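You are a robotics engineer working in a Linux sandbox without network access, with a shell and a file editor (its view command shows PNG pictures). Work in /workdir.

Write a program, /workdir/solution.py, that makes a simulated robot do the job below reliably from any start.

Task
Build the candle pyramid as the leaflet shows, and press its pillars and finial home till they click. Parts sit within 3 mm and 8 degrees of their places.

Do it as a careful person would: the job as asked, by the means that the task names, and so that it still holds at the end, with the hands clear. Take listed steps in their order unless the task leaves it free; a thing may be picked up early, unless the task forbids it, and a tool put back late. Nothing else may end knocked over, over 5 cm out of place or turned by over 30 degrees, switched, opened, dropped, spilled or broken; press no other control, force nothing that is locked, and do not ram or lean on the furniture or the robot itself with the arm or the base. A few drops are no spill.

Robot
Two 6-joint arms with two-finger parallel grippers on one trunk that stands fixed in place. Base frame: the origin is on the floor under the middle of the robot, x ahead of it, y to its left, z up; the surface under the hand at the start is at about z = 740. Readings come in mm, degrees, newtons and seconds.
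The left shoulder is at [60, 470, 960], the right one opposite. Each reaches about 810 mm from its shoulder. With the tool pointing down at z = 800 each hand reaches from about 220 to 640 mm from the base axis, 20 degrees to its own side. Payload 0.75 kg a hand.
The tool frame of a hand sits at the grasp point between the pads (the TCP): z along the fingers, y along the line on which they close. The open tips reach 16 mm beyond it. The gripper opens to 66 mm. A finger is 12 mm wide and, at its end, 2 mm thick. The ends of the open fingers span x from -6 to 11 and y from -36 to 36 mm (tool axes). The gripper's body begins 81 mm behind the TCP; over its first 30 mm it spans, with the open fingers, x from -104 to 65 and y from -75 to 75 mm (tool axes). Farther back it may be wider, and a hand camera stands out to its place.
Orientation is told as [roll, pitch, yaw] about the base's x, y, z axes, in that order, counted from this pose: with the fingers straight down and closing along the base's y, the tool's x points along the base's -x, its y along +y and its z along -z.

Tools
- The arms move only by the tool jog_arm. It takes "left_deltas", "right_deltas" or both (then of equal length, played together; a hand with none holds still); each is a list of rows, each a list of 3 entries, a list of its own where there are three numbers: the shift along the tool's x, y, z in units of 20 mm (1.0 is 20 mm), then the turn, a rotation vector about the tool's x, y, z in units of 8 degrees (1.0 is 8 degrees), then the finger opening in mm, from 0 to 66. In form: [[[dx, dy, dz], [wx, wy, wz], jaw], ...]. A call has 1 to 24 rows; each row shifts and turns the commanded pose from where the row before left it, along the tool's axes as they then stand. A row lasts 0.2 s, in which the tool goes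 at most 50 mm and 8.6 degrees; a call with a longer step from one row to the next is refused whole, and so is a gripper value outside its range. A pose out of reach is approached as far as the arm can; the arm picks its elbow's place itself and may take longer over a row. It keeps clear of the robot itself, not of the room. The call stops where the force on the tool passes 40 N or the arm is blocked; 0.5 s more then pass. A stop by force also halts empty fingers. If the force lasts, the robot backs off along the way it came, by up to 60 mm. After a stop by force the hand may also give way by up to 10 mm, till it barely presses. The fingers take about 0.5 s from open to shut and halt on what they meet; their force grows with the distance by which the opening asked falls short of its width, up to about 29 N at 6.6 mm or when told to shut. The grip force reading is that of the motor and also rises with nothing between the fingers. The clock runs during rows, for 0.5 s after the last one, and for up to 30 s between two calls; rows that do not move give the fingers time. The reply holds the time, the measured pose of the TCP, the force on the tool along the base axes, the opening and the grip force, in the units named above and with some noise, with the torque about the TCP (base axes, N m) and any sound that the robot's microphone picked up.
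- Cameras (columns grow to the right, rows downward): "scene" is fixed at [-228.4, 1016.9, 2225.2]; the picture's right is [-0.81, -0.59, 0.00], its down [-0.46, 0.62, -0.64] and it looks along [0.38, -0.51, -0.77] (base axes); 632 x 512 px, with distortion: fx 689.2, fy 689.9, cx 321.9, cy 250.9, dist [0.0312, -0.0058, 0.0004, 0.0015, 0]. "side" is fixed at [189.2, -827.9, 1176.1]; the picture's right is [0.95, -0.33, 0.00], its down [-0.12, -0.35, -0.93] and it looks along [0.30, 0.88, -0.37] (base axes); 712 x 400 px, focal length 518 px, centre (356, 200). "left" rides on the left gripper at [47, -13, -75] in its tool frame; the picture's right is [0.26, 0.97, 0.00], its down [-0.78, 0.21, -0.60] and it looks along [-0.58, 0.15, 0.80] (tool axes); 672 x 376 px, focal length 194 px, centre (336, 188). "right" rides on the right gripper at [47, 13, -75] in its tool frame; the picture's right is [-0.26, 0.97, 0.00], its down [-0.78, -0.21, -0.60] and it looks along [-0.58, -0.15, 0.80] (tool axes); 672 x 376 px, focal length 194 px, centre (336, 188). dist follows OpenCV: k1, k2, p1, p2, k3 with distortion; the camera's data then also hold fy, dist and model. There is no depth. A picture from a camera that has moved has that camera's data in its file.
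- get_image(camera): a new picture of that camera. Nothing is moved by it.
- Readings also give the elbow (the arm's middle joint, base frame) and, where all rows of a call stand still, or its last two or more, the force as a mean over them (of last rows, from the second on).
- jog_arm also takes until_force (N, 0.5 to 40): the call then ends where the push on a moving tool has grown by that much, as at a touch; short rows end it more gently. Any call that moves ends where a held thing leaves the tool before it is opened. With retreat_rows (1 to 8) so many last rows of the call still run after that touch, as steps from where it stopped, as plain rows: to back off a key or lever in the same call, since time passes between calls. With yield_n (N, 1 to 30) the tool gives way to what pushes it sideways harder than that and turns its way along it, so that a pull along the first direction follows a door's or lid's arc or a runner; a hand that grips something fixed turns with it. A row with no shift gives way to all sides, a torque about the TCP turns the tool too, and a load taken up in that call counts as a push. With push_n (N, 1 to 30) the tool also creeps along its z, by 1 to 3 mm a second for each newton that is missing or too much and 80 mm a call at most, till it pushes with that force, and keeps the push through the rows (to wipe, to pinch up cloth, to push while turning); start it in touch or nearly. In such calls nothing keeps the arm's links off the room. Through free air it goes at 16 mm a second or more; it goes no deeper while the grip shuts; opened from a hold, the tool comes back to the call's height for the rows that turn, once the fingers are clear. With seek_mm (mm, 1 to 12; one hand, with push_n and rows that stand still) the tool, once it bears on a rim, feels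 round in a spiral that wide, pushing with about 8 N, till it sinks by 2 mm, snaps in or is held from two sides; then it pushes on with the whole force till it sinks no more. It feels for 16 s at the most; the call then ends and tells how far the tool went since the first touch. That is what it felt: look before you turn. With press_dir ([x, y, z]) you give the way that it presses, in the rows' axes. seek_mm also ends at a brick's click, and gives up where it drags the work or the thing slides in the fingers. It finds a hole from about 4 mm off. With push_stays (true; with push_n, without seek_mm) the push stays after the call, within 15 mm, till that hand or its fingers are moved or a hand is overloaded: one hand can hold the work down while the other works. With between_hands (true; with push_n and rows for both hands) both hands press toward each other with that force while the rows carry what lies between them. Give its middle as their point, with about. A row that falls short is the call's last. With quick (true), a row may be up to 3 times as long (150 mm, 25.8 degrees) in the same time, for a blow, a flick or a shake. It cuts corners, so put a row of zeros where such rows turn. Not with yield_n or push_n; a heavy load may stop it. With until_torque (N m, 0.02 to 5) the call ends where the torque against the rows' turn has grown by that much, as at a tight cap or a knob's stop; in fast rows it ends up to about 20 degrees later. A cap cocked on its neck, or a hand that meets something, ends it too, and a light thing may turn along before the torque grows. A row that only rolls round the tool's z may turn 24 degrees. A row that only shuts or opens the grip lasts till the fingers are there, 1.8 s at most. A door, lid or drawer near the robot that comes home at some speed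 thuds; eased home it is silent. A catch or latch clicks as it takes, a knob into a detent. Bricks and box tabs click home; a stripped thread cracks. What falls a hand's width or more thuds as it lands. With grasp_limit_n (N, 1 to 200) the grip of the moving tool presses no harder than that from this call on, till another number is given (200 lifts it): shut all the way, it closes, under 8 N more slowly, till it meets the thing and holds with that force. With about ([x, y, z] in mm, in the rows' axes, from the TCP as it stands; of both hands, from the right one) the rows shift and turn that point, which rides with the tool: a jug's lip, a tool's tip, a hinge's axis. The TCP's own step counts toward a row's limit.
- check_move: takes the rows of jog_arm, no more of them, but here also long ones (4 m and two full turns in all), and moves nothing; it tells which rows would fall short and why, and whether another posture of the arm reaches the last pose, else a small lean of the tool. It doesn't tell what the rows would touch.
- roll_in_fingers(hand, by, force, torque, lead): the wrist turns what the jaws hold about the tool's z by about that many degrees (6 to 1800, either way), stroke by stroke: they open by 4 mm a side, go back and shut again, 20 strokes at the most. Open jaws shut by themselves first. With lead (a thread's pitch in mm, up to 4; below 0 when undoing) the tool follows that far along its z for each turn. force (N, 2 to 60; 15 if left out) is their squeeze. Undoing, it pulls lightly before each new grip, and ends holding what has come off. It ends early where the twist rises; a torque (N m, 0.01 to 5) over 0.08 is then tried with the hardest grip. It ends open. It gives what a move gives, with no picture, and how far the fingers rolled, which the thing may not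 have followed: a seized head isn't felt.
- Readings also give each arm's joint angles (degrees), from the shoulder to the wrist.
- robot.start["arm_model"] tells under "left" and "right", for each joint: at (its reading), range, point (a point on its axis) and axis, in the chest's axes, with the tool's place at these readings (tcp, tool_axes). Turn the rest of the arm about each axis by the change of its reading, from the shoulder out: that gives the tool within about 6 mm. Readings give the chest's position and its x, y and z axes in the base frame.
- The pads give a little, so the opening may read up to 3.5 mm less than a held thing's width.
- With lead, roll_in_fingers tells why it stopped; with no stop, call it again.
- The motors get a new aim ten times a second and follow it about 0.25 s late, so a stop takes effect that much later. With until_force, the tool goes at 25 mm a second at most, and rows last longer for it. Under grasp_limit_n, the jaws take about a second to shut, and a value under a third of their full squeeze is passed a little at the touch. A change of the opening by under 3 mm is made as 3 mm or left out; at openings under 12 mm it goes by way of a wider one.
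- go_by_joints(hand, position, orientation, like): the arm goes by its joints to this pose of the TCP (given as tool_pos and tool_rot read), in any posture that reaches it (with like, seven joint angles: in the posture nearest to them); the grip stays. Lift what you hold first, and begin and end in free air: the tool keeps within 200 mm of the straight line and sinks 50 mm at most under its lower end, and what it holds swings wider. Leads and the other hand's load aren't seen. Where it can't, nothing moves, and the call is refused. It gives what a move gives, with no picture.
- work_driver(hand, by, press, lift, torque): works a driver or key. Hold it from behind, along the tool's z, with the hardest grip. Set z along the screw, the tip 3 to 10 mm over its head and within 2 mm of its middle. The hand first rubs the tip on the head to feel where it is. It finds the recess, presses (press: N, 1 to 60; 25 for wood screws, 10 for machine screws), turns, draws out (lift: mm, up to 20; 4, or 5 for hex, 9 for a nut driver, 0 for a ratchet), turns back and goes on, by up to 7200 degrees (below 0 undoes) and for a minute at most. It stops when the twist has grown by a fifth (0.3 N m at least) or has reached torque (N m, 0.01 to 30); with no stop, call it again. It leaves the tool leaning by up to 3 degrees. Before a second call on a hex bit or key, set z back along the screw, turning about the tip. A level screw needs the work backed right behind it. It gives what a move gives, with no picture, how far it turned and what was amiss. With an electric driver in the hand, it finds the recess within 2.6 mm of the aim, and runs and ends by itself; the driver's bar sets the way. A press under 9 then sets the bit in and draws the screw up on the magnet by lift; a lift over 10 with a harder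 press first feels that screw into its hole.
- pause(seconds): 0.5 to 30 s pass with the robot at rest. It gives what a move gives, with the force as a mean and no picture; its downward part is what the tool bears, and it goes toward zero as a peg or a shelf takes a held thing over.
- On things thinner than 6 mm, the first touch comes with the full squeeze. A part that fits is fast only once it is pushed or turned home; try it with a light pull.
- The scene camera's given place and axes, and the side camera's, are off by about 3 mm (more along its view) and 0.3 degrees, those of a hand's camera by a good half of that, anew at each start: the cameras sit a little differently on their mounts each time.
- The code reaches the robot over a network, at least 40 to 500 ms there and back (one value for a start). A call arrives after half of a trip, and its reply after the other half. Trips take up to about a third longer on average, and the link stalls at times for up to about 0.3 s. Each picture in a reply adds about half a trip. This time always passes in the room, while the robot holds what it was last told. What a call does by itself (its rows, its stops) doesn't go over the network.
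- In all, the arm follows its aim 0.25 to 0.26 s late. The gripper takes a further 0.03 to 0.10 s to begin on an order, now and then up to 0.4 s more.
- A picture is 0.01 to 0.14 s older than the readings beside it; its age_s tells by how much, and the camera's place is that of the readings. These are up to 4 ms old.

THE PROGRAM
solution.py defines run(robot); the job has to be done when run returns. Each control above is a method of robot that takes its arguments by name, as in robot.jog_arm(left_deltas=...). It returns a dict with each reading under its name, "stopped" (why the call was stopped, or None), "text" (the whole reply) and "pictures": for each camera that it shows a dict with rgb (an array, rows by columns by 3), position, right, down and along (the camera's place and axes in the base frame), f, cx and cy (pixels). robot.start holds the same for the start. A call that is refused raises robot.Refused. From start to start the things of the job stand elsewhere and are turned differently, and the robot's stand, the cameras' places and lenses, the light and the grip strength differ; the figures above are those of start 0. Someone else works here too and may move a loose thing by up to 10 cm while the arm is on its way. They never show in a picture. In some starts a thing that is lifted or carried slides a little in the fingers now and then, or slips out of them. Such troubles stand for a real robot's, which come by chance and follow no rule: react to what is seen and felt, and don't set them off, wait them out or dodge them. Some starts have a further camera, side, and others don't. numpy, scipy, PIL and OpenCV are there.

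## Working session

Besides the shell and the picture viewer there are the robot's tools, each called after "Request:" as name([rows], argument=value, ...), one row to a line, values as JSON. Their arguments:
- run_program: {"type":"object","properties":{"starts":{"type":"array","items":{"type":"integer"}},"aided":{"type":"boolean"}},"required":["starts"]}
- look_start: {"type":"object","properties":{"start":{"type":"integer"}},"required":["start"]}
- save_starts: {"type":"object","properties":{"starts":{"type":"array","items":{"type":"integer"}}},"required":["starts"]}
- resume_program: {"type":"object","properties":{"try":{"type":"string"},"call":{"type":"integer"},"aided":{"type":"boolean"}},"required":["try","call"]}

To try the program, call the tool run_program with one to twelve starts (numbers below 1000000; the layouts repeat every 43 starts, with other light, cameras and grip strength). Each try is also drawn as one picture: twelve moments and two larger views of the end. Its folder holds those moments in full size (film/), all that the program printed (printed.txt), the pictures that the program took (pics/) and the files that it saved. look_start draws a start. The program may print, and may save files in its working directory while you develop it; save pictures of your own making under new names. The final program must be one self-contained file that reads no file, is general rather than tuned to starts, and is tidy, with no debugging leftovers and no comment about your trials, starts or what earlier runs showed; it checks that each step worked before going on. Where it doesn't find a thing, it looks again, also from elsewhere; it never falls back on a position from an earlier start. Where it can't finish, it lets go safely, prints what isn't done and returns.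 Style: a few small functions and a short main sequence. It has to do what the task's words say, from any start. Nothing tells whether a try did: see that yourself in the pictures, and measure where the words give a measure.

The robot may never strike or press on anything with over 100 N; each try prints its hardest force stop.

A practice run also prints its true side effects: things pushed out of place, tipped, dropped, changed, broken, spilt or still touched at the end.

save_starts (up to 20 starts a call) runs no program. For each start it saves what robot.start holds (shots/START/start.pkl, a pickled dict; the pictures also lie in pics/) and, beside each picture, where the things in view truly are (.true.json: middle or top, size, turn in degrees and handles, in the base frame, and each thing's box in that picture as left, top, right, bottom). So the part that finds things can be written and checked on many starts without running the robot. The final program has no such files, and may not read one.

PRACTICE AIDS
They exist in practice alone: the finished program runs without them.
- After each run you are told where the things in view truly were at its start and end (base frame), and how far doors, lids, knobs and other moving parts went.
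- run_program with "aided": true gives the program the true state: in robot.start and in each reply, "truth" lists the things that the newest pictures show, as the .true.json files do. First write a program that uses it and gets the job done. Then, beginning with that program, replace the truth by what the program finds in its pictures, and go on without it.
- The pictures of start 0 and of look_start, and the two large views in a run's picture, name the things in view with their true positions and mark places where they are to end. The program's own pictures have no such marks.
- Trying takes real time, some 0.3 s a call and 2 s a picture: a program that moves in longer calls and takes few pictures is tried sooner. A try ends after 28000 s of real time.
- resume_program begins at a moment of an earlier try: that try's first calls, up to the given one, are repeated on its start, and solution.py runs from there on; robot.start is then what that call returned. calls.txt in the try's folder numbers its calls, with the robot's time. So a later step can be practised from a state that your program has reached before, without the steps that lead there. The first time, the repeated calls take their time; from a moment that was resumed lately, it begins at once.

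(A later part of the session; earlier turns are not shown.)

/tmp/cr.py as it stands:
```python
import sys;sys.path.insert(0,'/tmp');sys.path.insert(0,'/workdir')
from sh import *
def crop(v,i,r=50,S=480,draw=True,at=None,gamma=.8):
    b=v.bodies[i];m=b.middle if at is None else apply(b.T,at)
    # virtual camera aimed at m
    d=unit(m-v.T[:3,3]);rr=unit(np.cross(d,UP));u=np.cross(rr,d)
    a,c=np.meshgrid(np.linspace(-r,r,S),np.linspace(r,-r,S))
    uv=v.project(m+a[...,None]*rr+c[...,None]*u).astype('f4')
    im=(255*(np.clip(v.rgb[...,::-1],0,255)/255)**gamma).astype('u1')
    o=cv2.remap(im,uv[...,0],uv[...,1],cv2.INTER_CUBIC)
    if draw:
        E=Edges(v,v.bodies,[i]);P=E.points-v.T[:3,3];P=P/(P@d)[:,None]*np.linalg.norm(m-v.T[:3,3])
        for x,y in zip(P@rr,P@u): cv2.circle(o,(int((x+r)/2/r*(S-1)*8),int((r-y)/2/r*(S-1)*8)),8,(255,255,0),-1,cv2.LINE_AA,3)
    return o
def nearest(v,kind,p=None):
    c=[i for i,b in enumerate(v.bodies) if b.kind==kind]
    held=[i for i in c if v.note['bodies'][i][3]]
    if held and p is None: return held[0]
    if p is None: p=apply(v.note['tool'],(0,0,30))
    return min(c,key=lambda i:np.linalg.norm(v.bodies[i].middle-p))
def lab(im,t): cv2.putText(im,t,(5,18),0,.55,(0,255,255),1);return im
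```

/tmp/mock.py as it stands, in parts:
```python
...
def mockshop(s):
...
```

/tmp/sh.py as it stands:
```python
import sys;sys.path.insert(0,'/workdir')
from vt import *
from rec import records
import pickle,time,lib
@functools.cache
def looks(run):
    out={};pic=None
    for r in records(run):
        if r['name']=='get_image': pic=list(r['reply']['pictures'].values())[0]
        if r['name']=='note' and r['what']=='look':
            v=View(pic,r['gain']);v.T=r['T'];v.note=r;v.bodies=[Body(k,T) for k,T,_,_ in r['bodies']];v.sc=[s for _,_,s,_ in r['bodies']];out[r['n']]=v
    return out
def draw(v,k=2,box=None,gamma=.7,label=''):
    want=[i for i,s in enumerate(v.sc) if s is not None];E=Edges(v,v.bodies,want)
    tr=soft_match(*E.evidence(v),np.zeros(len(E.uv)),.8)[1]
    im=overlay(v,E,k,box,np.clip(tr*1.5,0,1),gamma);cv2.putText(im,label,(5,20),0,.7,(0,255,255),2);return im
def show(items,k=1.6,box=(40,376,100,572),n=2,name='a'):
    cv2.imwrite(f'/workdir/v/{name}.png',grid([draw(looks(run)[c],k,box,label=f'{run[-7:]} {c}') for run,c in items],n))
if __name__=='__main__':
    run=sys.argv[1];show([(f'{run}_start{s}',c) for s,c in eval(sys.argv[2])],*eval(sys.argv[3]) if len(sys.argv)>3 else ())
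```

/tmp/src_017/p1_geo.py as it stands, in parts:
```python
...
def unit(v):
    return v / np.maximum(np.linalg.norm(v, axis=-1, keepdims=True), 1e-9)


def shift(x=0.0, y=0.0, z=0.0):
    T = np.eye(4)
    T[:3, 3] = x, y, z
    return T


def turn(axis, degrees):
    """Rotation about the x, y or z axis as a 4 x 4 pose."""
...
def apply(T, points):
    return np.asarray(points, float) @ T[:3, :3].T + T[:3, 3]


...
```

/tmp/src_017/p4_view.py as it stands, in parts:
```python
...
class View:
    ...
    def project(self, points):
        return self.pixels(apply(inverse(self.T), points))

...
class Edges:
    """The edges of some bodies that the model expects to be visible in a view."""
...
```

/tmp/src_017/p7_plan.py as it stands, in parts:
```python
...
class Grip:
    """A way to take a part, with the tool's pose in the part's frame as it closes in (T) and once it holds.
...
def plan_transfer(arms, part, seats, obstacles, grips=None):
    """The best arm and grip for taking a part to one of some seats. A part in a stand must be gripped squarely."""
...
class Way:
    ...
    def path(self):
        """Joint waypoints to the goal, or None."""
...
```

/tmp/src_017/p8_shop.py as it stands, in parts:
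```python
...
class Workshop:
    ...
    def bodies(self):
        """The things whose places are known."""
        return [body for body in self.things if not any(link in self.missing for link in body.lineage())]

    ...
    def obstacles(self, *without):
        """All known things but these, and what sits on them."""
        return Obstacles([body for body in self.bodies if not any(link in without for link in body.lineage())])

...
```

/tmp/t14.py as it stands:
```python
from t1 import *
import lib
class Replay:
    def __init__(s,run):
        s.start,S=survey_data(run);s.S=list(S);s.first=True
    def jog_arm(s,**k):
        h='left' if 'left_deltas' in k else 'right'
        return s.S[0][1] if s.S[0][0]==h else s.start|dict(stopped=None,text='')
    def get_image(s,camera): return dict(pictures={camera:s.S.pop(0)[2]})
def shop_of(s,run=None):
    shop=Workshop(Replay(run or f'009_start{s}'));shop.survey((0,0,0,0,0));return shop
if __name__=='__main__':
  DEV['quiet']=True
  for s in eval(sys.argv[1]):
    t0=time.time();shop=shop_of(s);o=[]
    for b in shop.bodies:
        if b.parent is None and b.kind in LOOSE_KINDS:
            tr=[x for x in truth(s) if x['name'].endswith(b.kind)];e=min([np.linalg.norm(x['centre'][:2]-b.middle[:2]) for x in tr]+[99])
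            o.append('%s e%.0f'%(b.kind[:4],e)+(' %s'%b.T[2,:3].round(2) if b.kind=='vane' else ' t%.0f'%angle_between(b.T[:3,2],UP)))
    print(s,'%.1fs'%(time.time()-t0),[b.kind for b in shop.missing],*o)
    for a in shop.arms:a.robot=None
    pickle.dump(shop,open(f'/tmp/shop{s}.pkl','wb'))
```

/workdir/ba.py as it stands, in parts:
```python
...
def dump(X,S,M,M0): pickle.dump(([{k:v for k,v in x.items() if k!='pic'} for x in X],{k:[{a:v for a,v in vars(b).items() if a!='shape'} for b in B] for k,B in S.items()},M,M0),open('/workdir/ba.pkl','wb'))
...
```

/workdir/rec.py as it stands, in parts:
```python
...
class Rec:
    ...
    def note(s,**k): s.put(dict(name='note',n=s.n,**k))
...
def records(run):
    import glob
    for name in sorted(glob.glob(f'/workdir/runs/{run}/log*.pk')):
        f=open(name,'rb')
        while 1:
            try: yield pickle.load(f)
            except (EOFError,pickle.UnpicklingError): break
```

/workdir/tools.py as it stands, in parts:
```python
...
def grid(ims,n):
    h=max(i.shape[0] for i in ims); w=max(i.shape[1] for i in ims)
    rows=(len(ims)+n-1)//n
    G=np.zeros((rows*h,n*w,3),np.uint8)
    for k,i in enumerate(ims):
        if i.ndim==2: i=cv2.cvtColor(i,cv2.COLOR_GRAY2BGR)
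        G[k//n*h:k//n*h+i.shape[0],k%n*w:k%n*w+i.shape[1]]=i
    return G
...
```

View /workdir/v/a.png

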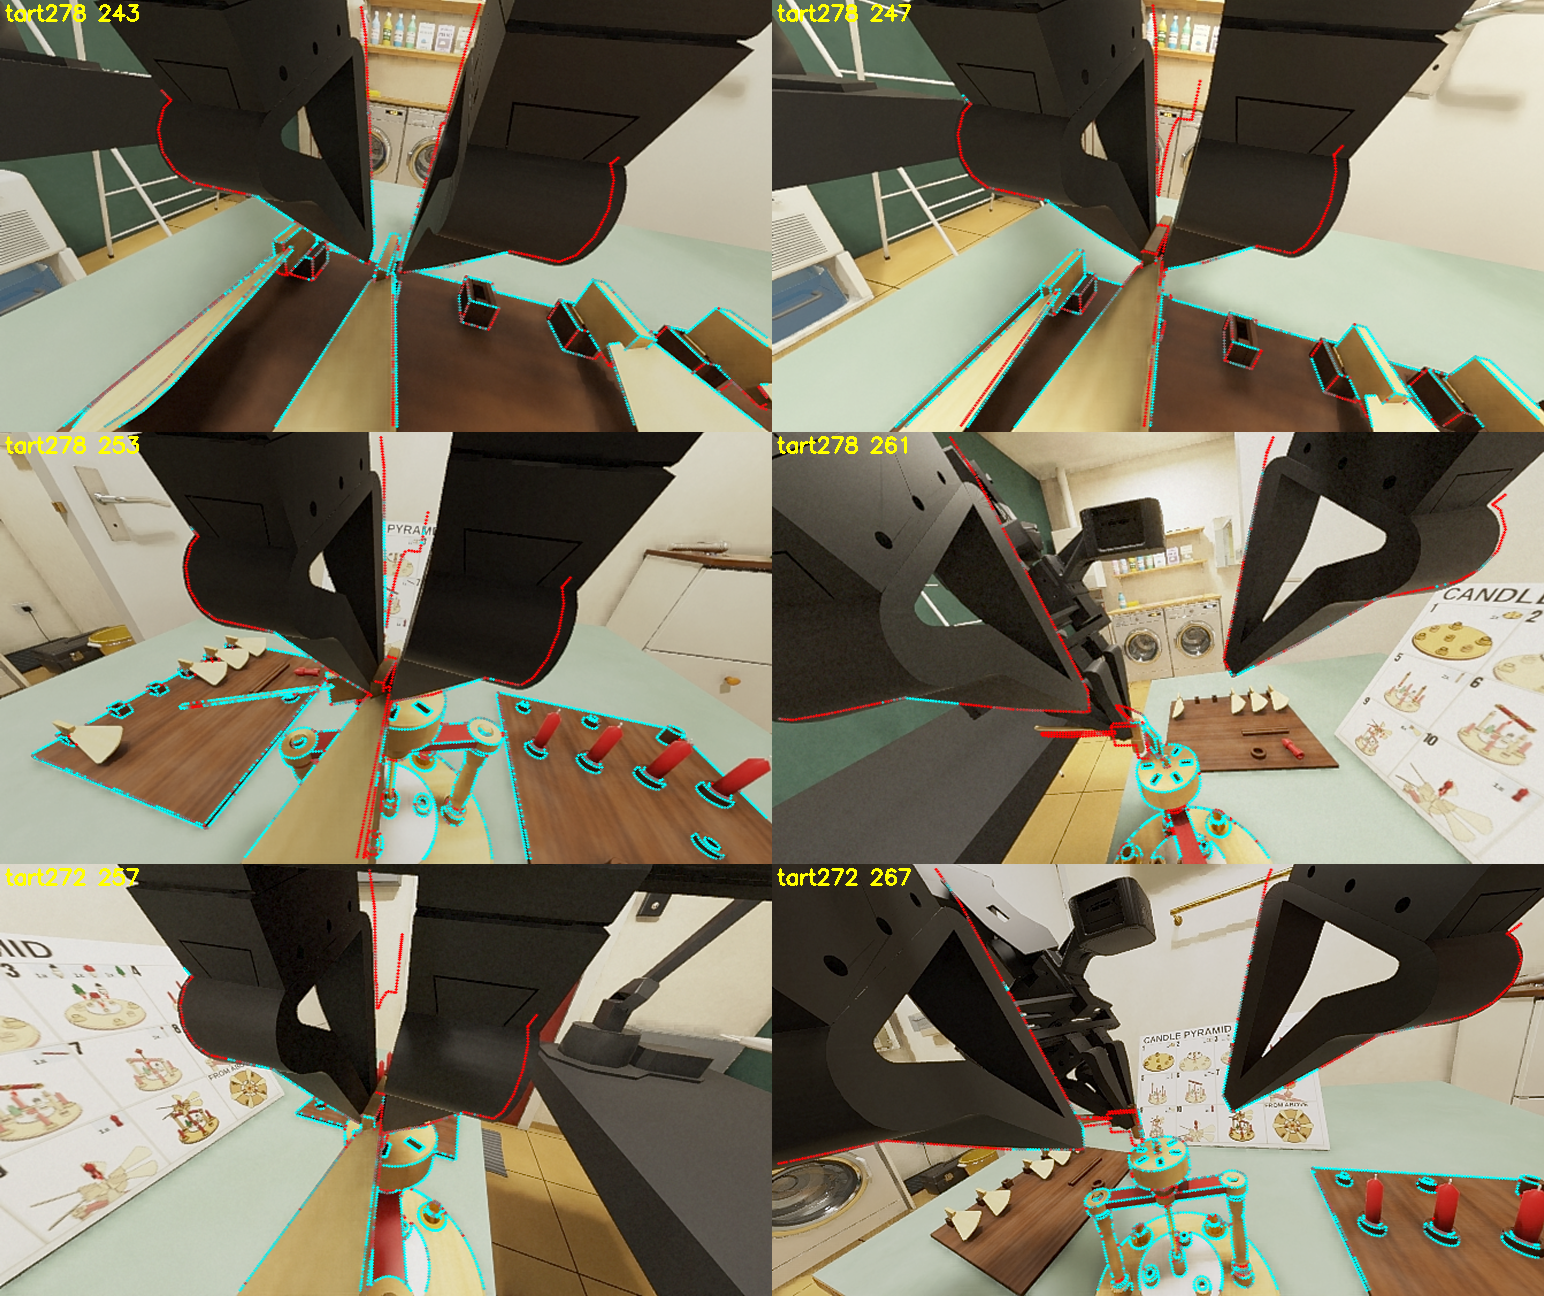

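```bash
cd /tmp; export OMP_NUM_THREADS=1 OPENBLAS_NUM_THREADS=1; W=130 /tmp/lg 017 259 116 195; W=130 /tmp/lg 017 269 100 154 | grep -v " at "
```

```text
116 SITS pillar [0.09 0.13 -0.59 0.31]
116 STEP pillar 2
116 PLAN pillar right 0.23 [0. 0. 103.] [0.47 0.06 -0.88] [12. 38. 77. -3. 37. 5.]
118 near pillar (213, 0.64) [17.39 0.9 -31.06 0.06 -0.16 -0.37]
120 near pillar (246, 0.56) [7.35 1.57 -13.81 0.03 -0.24 0.13]
121 close [0.67 -0.03 -0.63 -0.04 -0.22 -0.02]
122 width 13.6 15.2
124 held (234, 0.46) [-0.35 -0.26 0.2 0.28 -0.61 -0.09] 13.6 None
124 carry 0 [60. 32. 86. -15. 37. 30.]
126 held (224, 0.48) [0.07 0.08 -0.13 -0.02 -0.08 0.21] 13.6 (502, 0.60)
127 at [0. 0. 7.] [1.05 0.43 -0.61 0.06 -0.18 0.06] [-0.5 0.9 1.4]
128 held (224, 0.49) [-0. 0.05 -0.06 0.04 -0.1 0.22] 13.6 (510, 0.56)
129 at [0. 0. 3.5] [-0.41 -0.46 -0.9 0. 0.13 -0.32] [-2.5 -3.4 1.1]
130 held (222, 0.47) [0.01 0.03 -0.05 0. -0.06 0.08] 13.6 (505, 0.56)
131 at [0. 0. 3.] [-0.08 0.21 -0.17 0.01 0.03 0.07] [-1.3 -2.6 0.7]
132 at [0. 0. -4.] [2.22 2.31 3.93 0.34 -0.47 0.24] [1.7 0.9 6.3]
132 BLOCKED pillar (0, 0) -0.1
133 at [0. 0. 7.] [-0.77 -0.4 -1.78 0.08 0.09 0.11] [0.7 0.6 -3.2]
134 held (227, 0.47) [0.35 -0.02 -0.19 0.13 0.45 0.22] 13.6 (492, 0.59)
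134 across 5.4 (-106, array([344., 127., 901.]))
136 ACROSS pillar (88, 0.59) [-0.26 -0.9 0.83] [-0.56 0.73 0.18]
137 at [0. 0. 3.5] [-0.6 0.42 -0.19 0.12 0.12 -0.09] [3.2 6.2 -1.4]
138 held (221, 0.49) [0.95 0.13 0.16 -0.05 0.11 -0.09] 13.6 (494, 0.57)
139 at [0. 0. 3.] [0.76 -0.93 0.71 -0.21 -0.16 -0.12] [-1.5 -4.7 0.5]
140 at [0. 0. 2.6] [0.93 1.68 0.31 0.26 -0.16 -0.13] [0.4 0.7 1.2]
141 at [0. 0. 2.6] [-0.92 -1.68 -1.29 -0.4 0.2 -0.17] [2.1 2.9 -1.8]
142 at [0. 0. 2.6] [-1.21 -1.04 -0.89 -0.27 0.3 0.31] [2.3 4.4 -2.]
143 at [0. 0. -4.] [1.02 2.13 5.01 0.26 -0.16 0.27] [-1.2 -0.7 5.3]
143 BLOCKED pillar (0, 0) 1.0
144 at [0.85 0.52 7.71] [0.82 0.14 -0.41 0.06 -0.21 0.07] [0.1 0.2 -2.7]
145 held (227, 0.52) [0.4 0.01 -0.07 -0.1 0.39 -0.2] 13.6 (511, 0.59)
146 at [0.85 0.52 4.21] [-0.21 0.47 0.59 -0.07 -0.18 0.04] [-0.3 0.7 1.1]
147 held (230, 0.52) [0.17 0.02 -0.05 0.03 0.22 0.1] 13.6 (508, 0.58)
148 at [0.85 0.52 3.71] [-0.86 -0.02 -0.23 -0.11 0.18 0.04] [0.7 1.6 0.4]
149 at [0.85 0.52 3.31] [-0.74 -0.87 -0.83 -0.24 0.07 0.25] [1.9 2.9 -1.2]
150 at [0.85 0.52 3.31] [0.45 2.78 2.27 0.35 -0.08 0.34] [-0.5 -0.4 -1.6]
151 at [0.85 0.52 3.31] [1.18 -0.33 0.67 -0.04 -0.15 -0.15] [1.7 1.2 0.9]
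152 at [0.85 0.52 -3.29] [2.4 1.51 3.57 0.22 -0.45 0.06] [0.1 0.5 6.6]
152 BLOCKED pillar (1, 0) 0.3
153 at [-0.86 -0.51 7.] [0.18 -1.93 -0.83 -0.17 -0.13 -0.2] [2.5 4.6 -2.]
154 held (226, 0.53) [-0.05 0.06 0.02 0. -0.03 0.17] 13.6 (504, 0.59)
155 at [-0.86 -0.51 3.5] [-0.78 1.08 1.22 0.23 -0.07 0.27] [-2.2 -4.1 1.]
156 held (230, 0.51) [0.02 0.02 -0.02 0.01 0.03 0.07] 13.6 (499, 0.57)
157 at [-0.86 -0.51 3.] [-0.39 -0.15 1.32 -0.03 0.14 -0.21] [-3.2 -4.7 -0.5]
158 at [-0.86 -0.51 -4.] [1.91 1.66 3.63 0.36 -0.3 0.11] [0.1 0.1 6.4]
158 BLOCKED pillar (-1, 0) -0.4
159 at [-0.52 0.85 7.] [0.73 0.83 -0.67 -0.24 0.22 0.13] [0.2 -0.1 -3.1]
160 held (226, 0.49) [0.09 -0.03 -0.06 -0.03 0.14 -0.16] 13.6 (503, 0.57)
160 across 5.4 (-106, array([346., 130., 902.]))
161 ACROSS pillar (96, 0.60) [0.22 -0.1 0.92] [-0.07 0.44 0.17]
162 at [-0.52 0.85 3.5] [0.23 0.29 0.81 0.08 0.1 0.03] [3.1 5.6 -2.1]
163 held (228, 0.53) [0.9 0.03 0.2 0.03 0.16 -0.09] 13.6 (500, 0.58)
164 at [-0.52 0.85 3.] [1.83 0.88 1.42 0.24 -0.35 0.06] [0.1 -0.5 0.9]
165 at [-0.52 0.85 2.6] [-0.67 -1.08 -1.18 -0.41 0.14 0.06] [-1.8 -3.2 -0.1]
166 at [-0.52 0.85 2.6] [0.48 0.47 -0.48 -0.08 -0.1 0.11] [2.6 4. -1.8]
167 at [-0.52 0.85 -4.] [3. 3.89 6.04 0.83 -0.63 0.13] [0.1 0.1 6.8]
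167 BLOCKED pillar (0, 1) 2.0
168 at [0.52 -0.85 8.74] [-0.03 1.18 1.77 0.11 -0.08 0.1] [0.7 1.2 -2.9]
169 held (227, 0.44) [0.32 -0.02 -0.07 -0.05 0.34 -0.18] 13.6 (493, 0.59)
170 at [0.52 -0.85 5.24] [-1.02 0.59 -0.48 0.12 0.26 0.15] [1. 1.3 2.3]
171 held (227, 0.42) [0.22 0.02 -0.08 -0.04 0.28 -0.07] 13.6 (513, 0.56)
172 at [0.52 -0.85 4.74] [-0.1 0.12 -0.5 0.02 0.15 0.07] [2.8 4.3 -1.3]
173 at [0.52 -0.85 -2.26] [0.9 1.2 3.91 0.41 -0.3 0.49] [0.1 -0.5 4.8]
173 BLOCKED pillar (0, -1) 1.6
174 at [1.71 1.04 8.34] [-0.97 0.08 -0.4 -0.18 -0.03 0.22] [0.1 0.1 -3.8]
175 moved? pillar 236.0 0.4 -> 0.52 YES [3.08 0.17 -1.76 0.59 2.07 1.14]
175 held (236, 0.52) [1.12 -0.02 -0.62 0.6 2.11 0.89] 13.6 (502, 0.58)
176 at [1.71 1.04 4.84] [-0.52 -0.02 -0.25 -0.02 0.03 -0.02] [2. 5.2 -1.2]
177 held (236, 0.55) [0.03 0.01 -0.05 0.1 0.03 0.13] 13.6 (501, 0.58)
178 at [1.71 1.04 4.34] [0.34 0.3 0.74 0.13 -0.17 -0.09] [-1.4 -3.5 2.4]
179 at [1.71 1.04 -2.66] [2.57 2.3 3.57 0.46 -0.54 0.22] [-0.6 0.6 5.9]
179 BLOCKED pillar (2, 0) 0.9
179 TROUBLE pillar 2 its place has moved
180 STEP pillar 2
180 carry 0 [51. 32. 88. 32. 37. -56.]
183 moved? pillar 241.0 0.37 -> 0.5 YES [2.16 0.25 -1.54 0.16 1.41 0.47]
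183 held (241, 0.50) [1.05 0.07 -0.94 0.2 1.7 0.45] 13.6 (402, 0.61)
184 at [0. 0. 7.] [-0.28 -0.78 -0.1 -0.18 -0.22 -0.3] [1.1 -0.4 1.3]
185 held (240, 0.49) [0. 0.01 0.05 0.23 0.04 0.32] 13.6 (389, 0.63)
186 at [0. 0. 3.5] [0.22 -0.63 -0.45 -0.25 -0.22 -0.1] [-4.1 -2.8 0.2]
187 held (236, 0.47) [-0.02 0.01 0.05 0.27 0.01 0.4] 13.6 (394, 0.60)
188 at [0. 0. 3.] [-0.1 -0.79 -0.85 -0.24 0.11 -0.45] [-3.6 -3.7 0.]
189 at [0. 0. 2.6] [-0.51 0.44 0.04 0.15 0.17 -0.1] [0.9 2. -0.8]
190 at [0. 0. -4.] [-0.36 0.73 0.56 0.32 -0.09 0.24] [0.7 0.7 2.]
191 at [0. 0. -8.5] [0.5 0.47 1.1 0.13 -0.08 -0.26] [-1.7 -2.3 1.7]
192 at [0. 0. -15.5] [0.67 1.46 4.3 0.51 -0.18 -0.11] [1.3 -0.2 5.4]
195 left (222, 0.58) True
195 SITS pillar [-0.01 0.09 2.28 0.5]
195 STEP the click of pillar 2
195 PRESS pillar right 0.59 [0.24 -0.1 -0.97] [57. 35. 73. -0. 58. 3.]
100 held (240, 0.52) [-0.3 -0.04 0.13 0.05 -0.47 0.02] 13.6 None
100 carry 0 [60. 52. 49. 3. 48. -8.]
102 held (237, 0.53) [0.09 0.05 -0.15 0.01 -0.01 0.16] 13.6 (358, 0.50)
104 held (234, 0.53) [-0.01 0. -0.05 0.08 -0.1 0.17] 13.6 (363, 0.52)
106 held (231, 0.54) [-0.02 -0.01 0.01 0.11 -0.07 0.19] 13.6 (383, 0.51)
108 BLOCKED pillar (0, 0) 0.7
110 held (229, 0.54) [0.19 -0. -0.11 0.17 0.2 0.3] 13.6 (384, 0.53)
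110 across 4.6 (-104, array([267., 254., 820.]))
112 ACROSS pillar (93, 0.57) [0.38 -2.28 1.28] [-1.19 0.18 -0.05]
114 held (232, 0.46) [0.95 0.63 0.01 -0.15 -0.02 0.7] 13.6 (373, 0.54)
118 BLOCKED pillar (0, 0) 2.6
120 held (235, 0.51) [0.67 0.18 -0.24 -0.14 0.56 0.15] 13.6 (366, 0.53)
122 held (235, 0.53) [0.19 0.08 -0.07 -0.14 0.2 -0.01] 13.6 (335, 0.55)
125 BLOCKED pillar (1, 0) 2.1
127 held (236, 0.56) [0.35 0.02 -0.18 0.03 0.44 0.13] 13.6 (335, 0.55)
129 held (232, 0.56) [0.15 0.03 -0.1 0.24 0.18 0.49] 13.6 (315, 0.56)
133 BLOCKED pillar (-1, 0) 2.1
135 held (233, 0.50) [0.36 0.01 -0.25 0.08 0.47 0.18] 13.6 (328, 0.53)
135 across 5.0 (-76, array([266., 158., 904.]))
137 ACROSS pillar (94, 0.58) [0.23 -1.72 0.25] [-1.03 0.63 0.24]
139 held (240, 0.48) [0.74 0.5 -0.06 -0.15 0.28 0.46] 13.6 (317, 0.55)
142 BLOCKED pillar (0, 1) 1.9
144 held (244, 0.49) [0.49 0.1 -0.23 -0.09 0.49 0.08] 13.6 (285, 0.57)
146 held (241, 0.50) [0.2 0.04 -0.12 -0.1 0.24 -0.03] 13.6 (288, 0.59)
154 left (219, 0.61) True
154 SITS pillar [0.09 -0.07 2.85 0.88]
154 STEP the click of pillar 2
154 PRESS pillar left 0.59 [0.02 -0.26 -0.97] [-48. 22. 94. 1. 50. 7.]
```

```bash
cd /tmp; export OMP_NUM_THREADS=1 OPENBLAS_NUM_THREADS=1; cat > v2.py <<'EOF'
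from cr import *
def crop2(v,idx,m,r,S,draw):
    d=unit(m-v.T[:3,3]);rr=unit(np.cross(d,UP));u=np.cross(rr,d)
    a,c=np.meshgrid(np.linspace(-r,r,S),np.linspace(r,-r,S))
    uv=v.project(m+a[...,None]*rr+c[...,None]*u).astype('f4')
    im=(255*(np.clip(v.rgb[...,::-1],0,255)/255)**.9).astype('u1')
    o=cv2.remap(im,uv[...,0],uv[...,1],cv2.INTER_CUBIC)
    for i,col in zip(idx if draw else [],((255,255,0),(255,0,255))):
        E=Edges(v,v.bodies,[i]);P=E.points-v.T[:3,3];P=P/(P@d)[:,None]*np.linalg.norm(m-v.T[:3,3])
        for x,y in zip(P@rr,P@u): cv2.circle(o,(int((x+r)/2/r*(S-1)*8),int((r-y)/2/r*(S-1)*8)),10,col,-1,cv2.LINE_AA,3)
    return o
def sheet(run,items,kind,target,r=25,S=390,n=4,at=(0,0,3),name='a',both=True):
    ims=[]
    for s,c in items:
        v=looks(f'{run}_start{s}')[c];i=nearest(v,kind);m=apply(v.bodies[i].T,at);j=nearest(v,target,m)
        for d in ((False,True) if both else (True,)): ims.append(lab(crop2(v,[i,j],m,r,S,d),f'{s} {c} {v.note["side"]} {v.sc[i] and round(v.sc[i][1],2)} d{np.linalg.norm(m-v.T[:3,3]):.0f}'))
    cv2.imwrite(f'/workdir/v/{name}.png',grid(ims,n))
if __name__=='__main__':
    sheet(sys.argv[1],eval(sys.argv[2]),sys.argv[3],sys.argv[4],**eval('dict(%s)'%(sys.argv[5] if len(sys.argv)>5 else '')))
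EOF
python3 v2.py 017 "[(259,130),(259,136),(259,161),(269,106),(269,112),(269,137)]" pillar base
```

```text
(no output)
```

View /workdir/v/a.png

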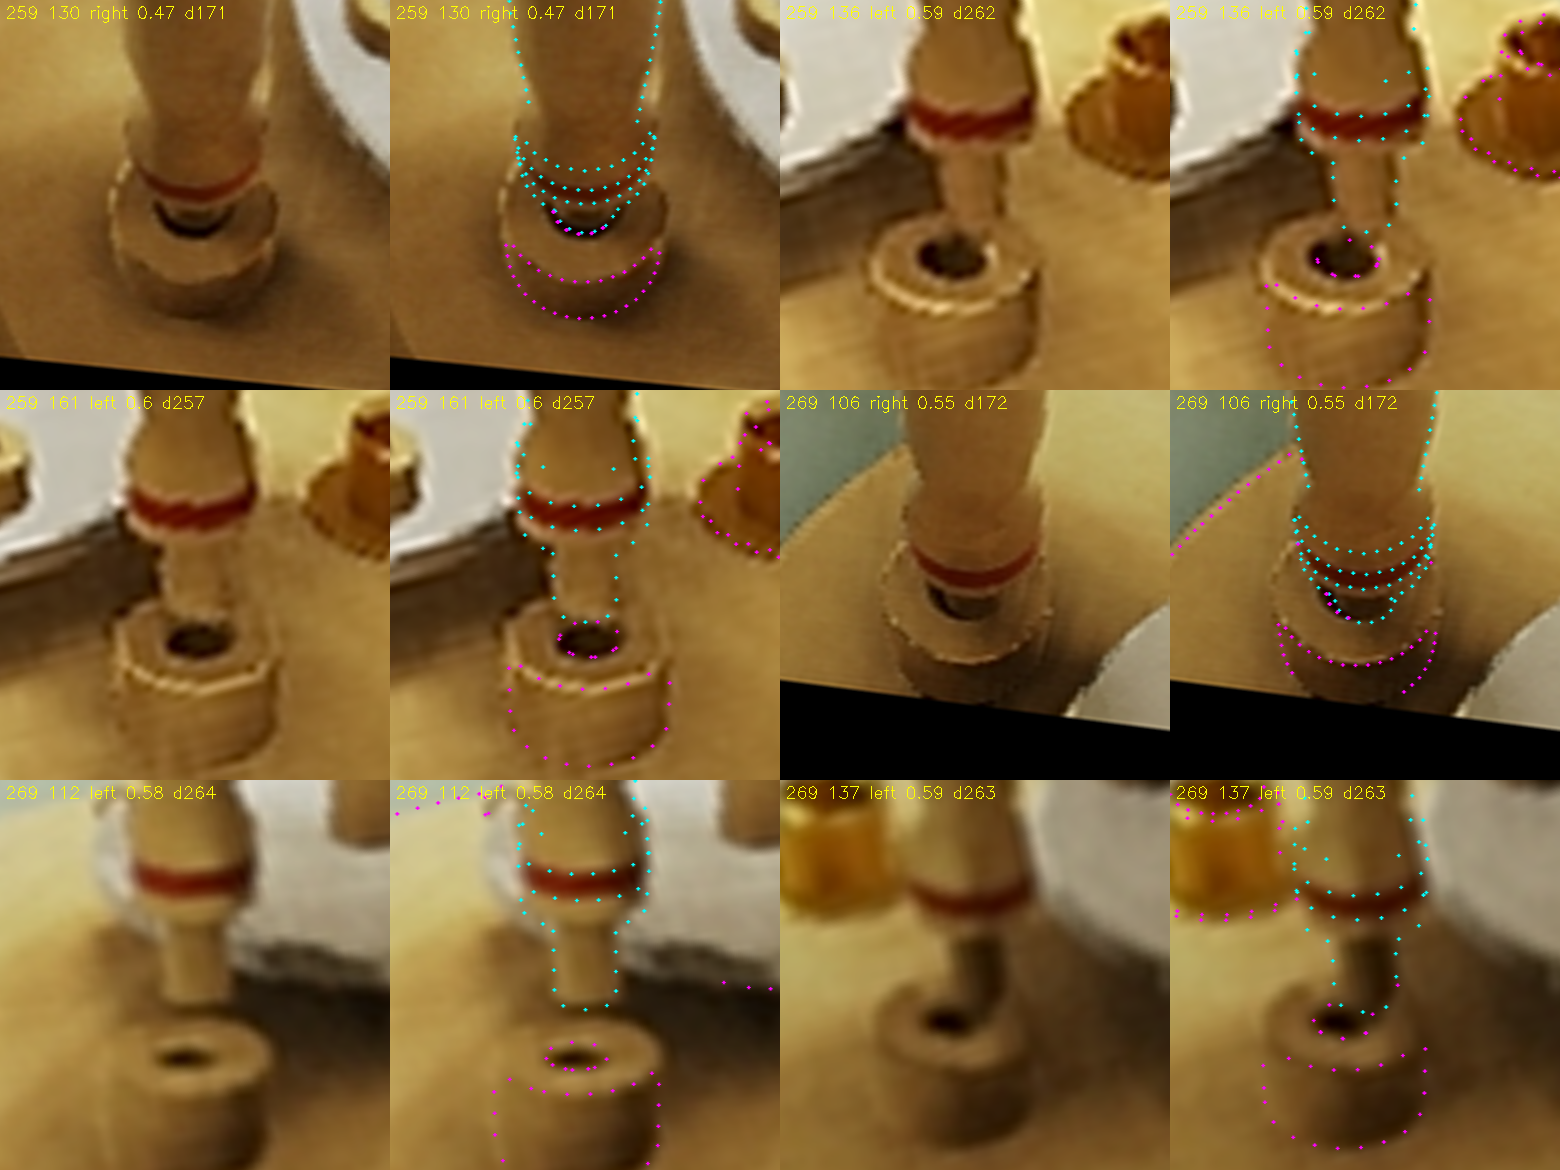

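```bash
cd /tmp; export OMP_NUM_THREADS=1 OPENBLAS_NUM_THREADS=1; grep -l seek_mm /workdir/runs/*/calls.txt | head; grep -H "ACROSS vane" /workdir/runs/01[67]*/out.txt | sed 's/.*runs.//;s/.out.txt:\[/ /;s/ [0-9]* [0-9]*\]//;s/  */ /g;s/\(0\.[0-9][0-9]\)[0-9]*/\1/g' | cut -c1-90 | head -70; python3 v2.py 017 "[(278,261),(278,289),(272,267),(269,282),(259,335),(6,74)]" vane hub "r=60,at=(20,0,0)"
```

```text
016_start12 70 ACROSS vane (93, 0.41) [-1.76 0.5 -1.44] [0.54 3.24 0.48]
016_start12 78 ACROSS vane (0, 0.0) [-0.37 -0.74 0.04] [0. 0.03 0.22]
016_start272 277 ACROSS vane (27, 0.60) [-0.63 0.01 0.41] [-0.05 0.54 -0.13]
016_start35 67 ACROSS vane (83, 0.74) [-0.41 0.32 -0.42] [ 0.27 -0.33 -0.04]
016_start35 73 ACROSS vane (81, 0.71) [ 1.01 -0.65 0.91] [-0.99 -0.33 0.43]
016_start35 99 ACROSS vane (94, 0.33) [ 1.23 -0.59 -1.23] [-0.63 1.01 -0.17]
016_start35 108 ACROSS vane (0, 0.0) [-0.25 -0.34 -0.02] [0.03 0.02 0.09]
016_start9 66 ACROSS vane (97, 0.18) [0.03 0.12 0.05] [-0. 0.01 -0.02]
016_start9 73 ACROSS vane (98, 0.16) [-0.23 -0.06 0.02] [-0. 0. 0.04]
016_start9 94 ACROSS vane (0, 0.0) [-0.49 -0.04 0.01] [-0. -0. 0.16]
016_start9 126 ACROSS vane (68, 0.14) [-0.19 0.08 -0. ] [-0. -0. 0.04]
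016_start9 134 ACROSS vane (66, 0.17) [-0.29 0.07 -0.01] [-0. -0.01 0.08]
016_start9 155 ACROSS vane (68, 0.15) [ 0.3 -0.33 -0.01] [0. 0.01 0.01]
017_start11 79 ACROSS vane (55, 0.15) [-0.02 0. 0.03] [ 0.01 -0.01 0.01]
017_start11 103 ACROSS vane (54, 0.28) [ 0.02 0.11 -0.02] [ 0.33 -0.54 -0.04]
017_start11 145 ACROSS vane (62, 0.34) [0.25 1.4 0.97] [-0.49 1.71 -0.33]
017_start11 163 ACROSS vane (66, 0.42) [0.35 0.86 0.74] [-1. 1.44 -0.61]
017_start11 202 ACROSS vane (59, 0.32) [-0.32 0.38 0.71] [-1.05 1.34 -0.23]
017_start12 164 ACROSS vane (67, 0.27) [-3.2 1.33 0.99] [1.21 1.48 1.11]
017_start22 89 ACROSS vane (50, 0.42) [-3.95 -0.95 1.45] [-1.23 2.19 -0.59]
017_start22 111 ACROSS vane (61, 0.42) [-0.28 -0.09 0.46] [-0.63 1.46 0. ]
017_start22 155 ACROSS vane (55, 0.42) [-3.15 -2.35 4. ] [-5.06 -0.47 -2.9 ]
017_start22 176 ACROSS vane (65, 0.44) [-0.28 -0.19 1.24] [-0.14 -2.41 -0.29]
017_start22 216 ACROSS vane (51, 0.47) [-2.02 -1.19 7.76] [-4.01 0.95 -1.11]
017_start22 242 ACROSS vane (60, 0.43) [-3.16 -1.23 3.55] [-3.16 0.87 -0.78]
017_start259 335 ACROSS vane (105, 0.54) [-1.56 -0.2 2.48] [-0.79 1.3 0.02]
017_start259 357 ACROSS vane (63, 0.43) [-0.73 -0.32 1. ] [-0.26 0.27 -0.63]
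017_start269 282 ACROSS vane (125, 0.43) [ 1.95 -0.32 1.82] [-0.48 -0.84 0.51]
017_start269 307 ACROSS vane (88, 0.41) [-1.88 -0.28 0.74] [-0.55 1.64 0.07]
017_start272 267 ACROSS vane (65, 0.23) [-0.16 0.1 0.01] [-0.01 -0. 0.05]
017_start278 261 ACROSS vane (105, 0.09) [-0.02 0.04 0.07] [-0.01 0. 0.01]
017_start278 289 ACROSS vane (140, 0.10) [-0.27 -0.09 0.08] [-0. 0. 0.23]
017_start4 90 ACROSS vane (114, 0.40) [-2.88 -1.61 5.06] [-2.18 0.19 -0.07]
017_start4 125 ACROSS vane (130, 0.49) [-3.57 -5.6 2.18] [-19.16 0.2 -3.68]
017_start4 142 ACROSS vane (104, 0.08) [-0.01 -0. 0.01] [ 0. -0. 0.]
017_start6 74 ACROSS vane (63, 0.38) [3.64 0.26 4.15] [-7.24 -3.54 -2.06]
017_start6 100 ACROSS vane (43, 0.43) [-3.62 -8.43 2.17] [-19.02 -2.38 -4.79]
017_start6 169 ACROSS vane (56, 0.41) [ 0.74 0.11 -0. ] [0.09 0.91 0.37]
017_start6 192 ACROSS vane (65, 0.42) [1.17 0.09 0.39] [-0.01 0.31 0.23]
```

View /workdir/v/a.png

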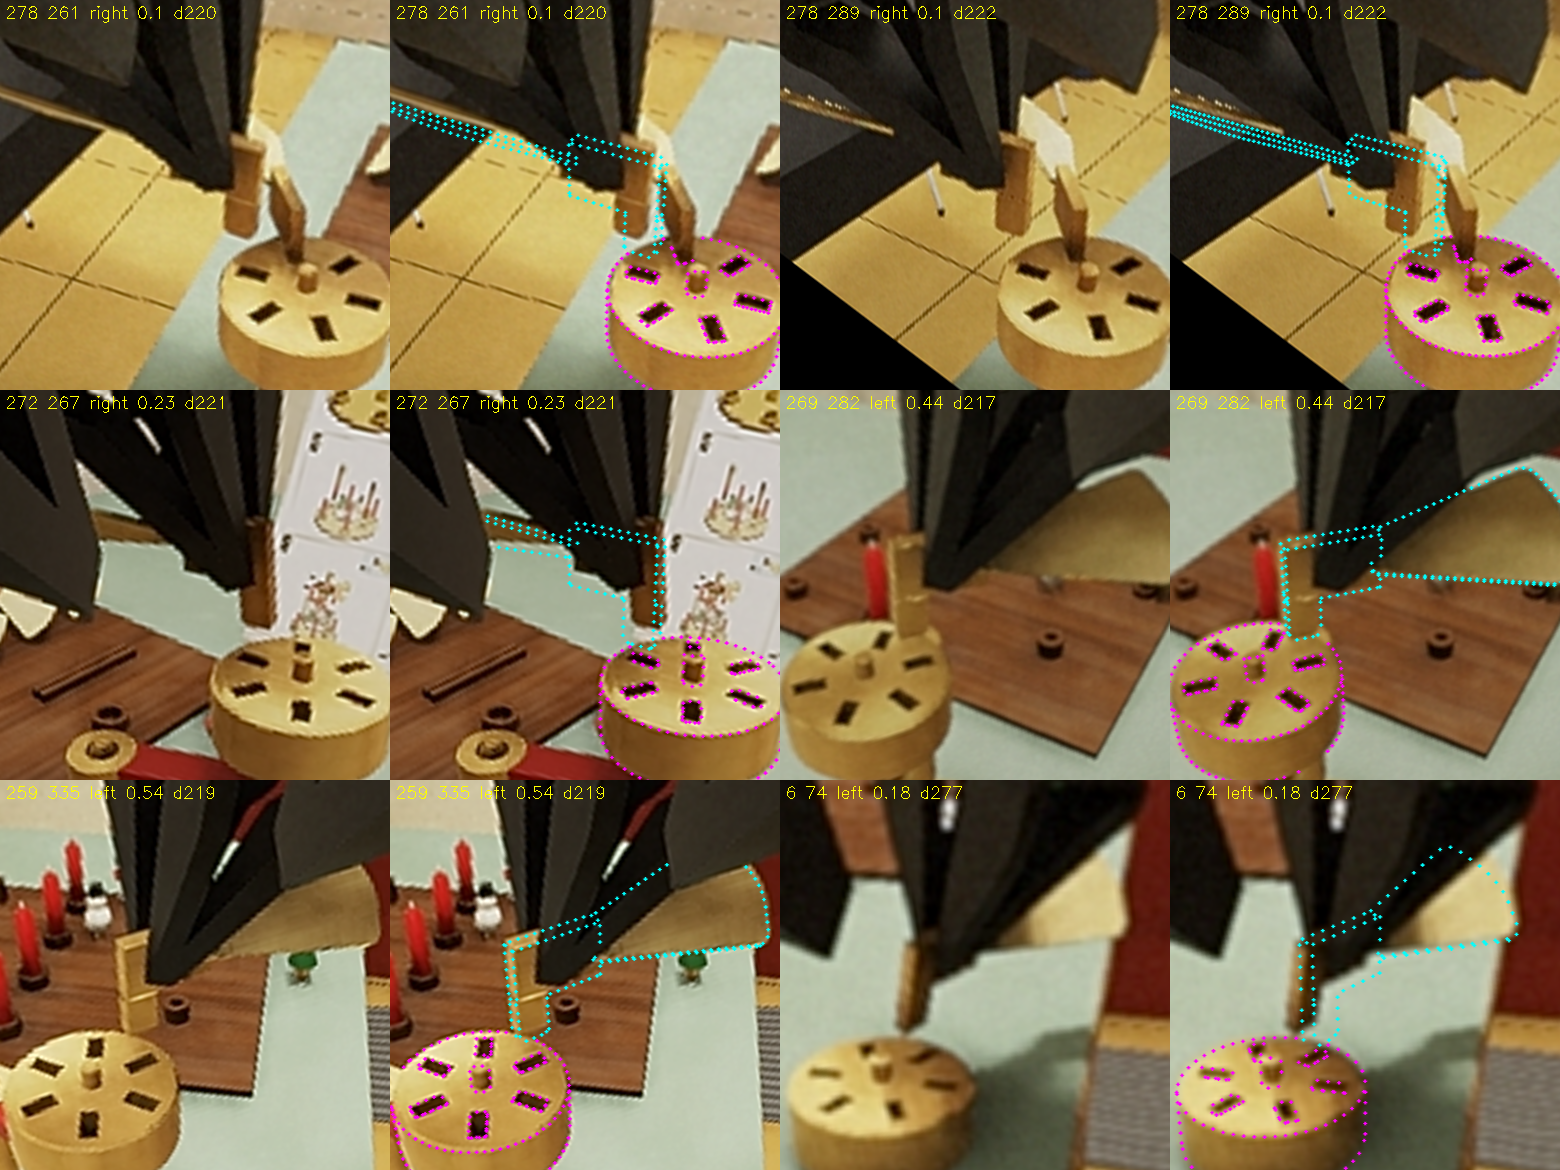

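```bash
cd /tmp; export OMP_NUM_THREADS=1 OPENBLAS_NUM_THREADS=1; cat > n1.py <<'EOF'
import sys;sys.path.insert(0,'/workdir')
from lib import *
from rec import records
import pickle
rows=[]
for s in (259,272,278,269,6,22,11,12,4,35):
    prev={};last=None
    for r in records(f'017_start{s}'):
        if r['name']=='start': prev={h:r['reply'] for h in ('left','right')}
        if r['name']=='jog_arm' and 'reply' in r:
            h='left' if 'left_deltas' in r['args'] else 'right';D=r['args'][h+'_deltas'];rp=r['reply']
            o='right' if h=='left' else 'left'
            last=dict(s=s,n=r['n'],h=h,D=D,p0=np.array(prev[h][h+'_tool_pos']),p1=np.array(rp[h+'_tool_pos']),q0=np.array(prev[h][h+'_joint angles']),q1=np.array(rp[h+'_joint angles']),od=np.array(rp[o+'_tool_pos'])-np.array(prev[h][o+'_tool_pos']),f=np.array(rp[h+'_contact_force']))
            rows.append(last);prev={h:rp for h in ('left','right')}
        if r['name']=='note' and r['what']=='go' and last: last.update(go=r)
pickle.dump(rows,open('/tmp/n1.pkl','wb'))
Z=[r for r in rows if max(np.abs(d[0]).max() for d in r['D'])<1e-6]
print(len(rows),len(Z));X=np.array([r['p1']-r['p0'] for r in Z]);print('zero rows: median abs',np.median(abs(X),0),'80%',np.percentile(abs(X),80,0))
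X=np.array([r['od'] for r in rows]);print('other arm',np.median(abs(X),0),np.percentile(abs(X),95,0))
for r in Z[:14]: print(r['s'],r['n'],r['D'][0][2],r['p1']-r['p0'])
EOF
python3 n1.py
```

```text
1773 164
zero rows: median abs [0.4 0.4 0.3] 80% [1.  1.  1.4]
other arm [0.1 0.  0.1] [0.5 0.4 0.7]
259 33 0.0 [-1.4  1.3 -0.1]
259 35 35.0 [-0.3 -0.1  0. ]
259 43 0.0 [2.  1.1 0.4]
259 55 29.0 [-0.3  0.2  0. ]
259 63 0.0 [ 0.6 -0.4  0.2]
259 102 29.0 [ 0.5 -0.4  0.1]
259 111 0.0 [ 0.9  1.1 -0.2]
259 114 22.0 [-0.1 -0.1  0.1]
259 122 0.0 [0.5 0.2 0.2]
259 193 29.0 [-0.1  0.2  0.1]
259 201 0.0 [1.3 1.  0.4]
259 205 22.0 [ 0.  -0.2  0.1]
259 214 0.0 [ 0.  -0.5 -0.2]
259 228 30.0 [ 0.5  1.  -1.9]
```

```bash
cd /tmp; export OMP_NUM_THREADS=1 OPENBLAS_NUM_THREADS=1; cat > t62.py <<'EOF'
from mock import *
lib.G['log']=lambda *a:None
def G(flip,leans,xs=(6,10),roll=(0,)): return [Grip(shift(x,0,12)@turn('z',flip),lean,5,0,8,r,spare=10) for x in xs for lean in leans for r in roll]
for s in (1,2,14,15,22,38,19,18,8,40,13):
    shop,M=mockshop(s);out=[]
    for v in shop.all('vane'):
        if v.parent and v.T[0,3]>560:
            c=[]
            for flip in (180,0):
                p=plan_transfer(shop.arms,v,[v.T],shop.obstacles(v),G(flip,range(-6,43,6)));c.append(p.cost/2)
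            out.append('%s %.1f %.1f'%(v.T[:2,3].round(),*c))
    print(s,' | '.join(out))
EOF
python3 t62.py
```

```text
1 [596. 375.] 0.6 0.5 | [644. 377.] 1.5 1.2
2 [578. 476.] 0.5 0.5
14 [565. 477.] 0.5 0.5 | [613. 473.] 0.5 0.5 | [661. 469.] inf inf
15 [562. 382.] 0.6 0.5 | [610. 381.] 0.6 0.5 | [658. 379.] inf inf
22 [683. 417.] inf inf
38 [600. 349.] 0.6 0.5 | [648. 343.] inf inf
19 [576. 337.] 0.6 0.4 | [624. 343.] 0.7 0.6
18 [585. 359.] 0.6 0.5
8 [562. 378.] 0.6 0.4
40 
13 [605. 476.] 0.5 0.5 | [653. 471.] 1.5 1.6
```

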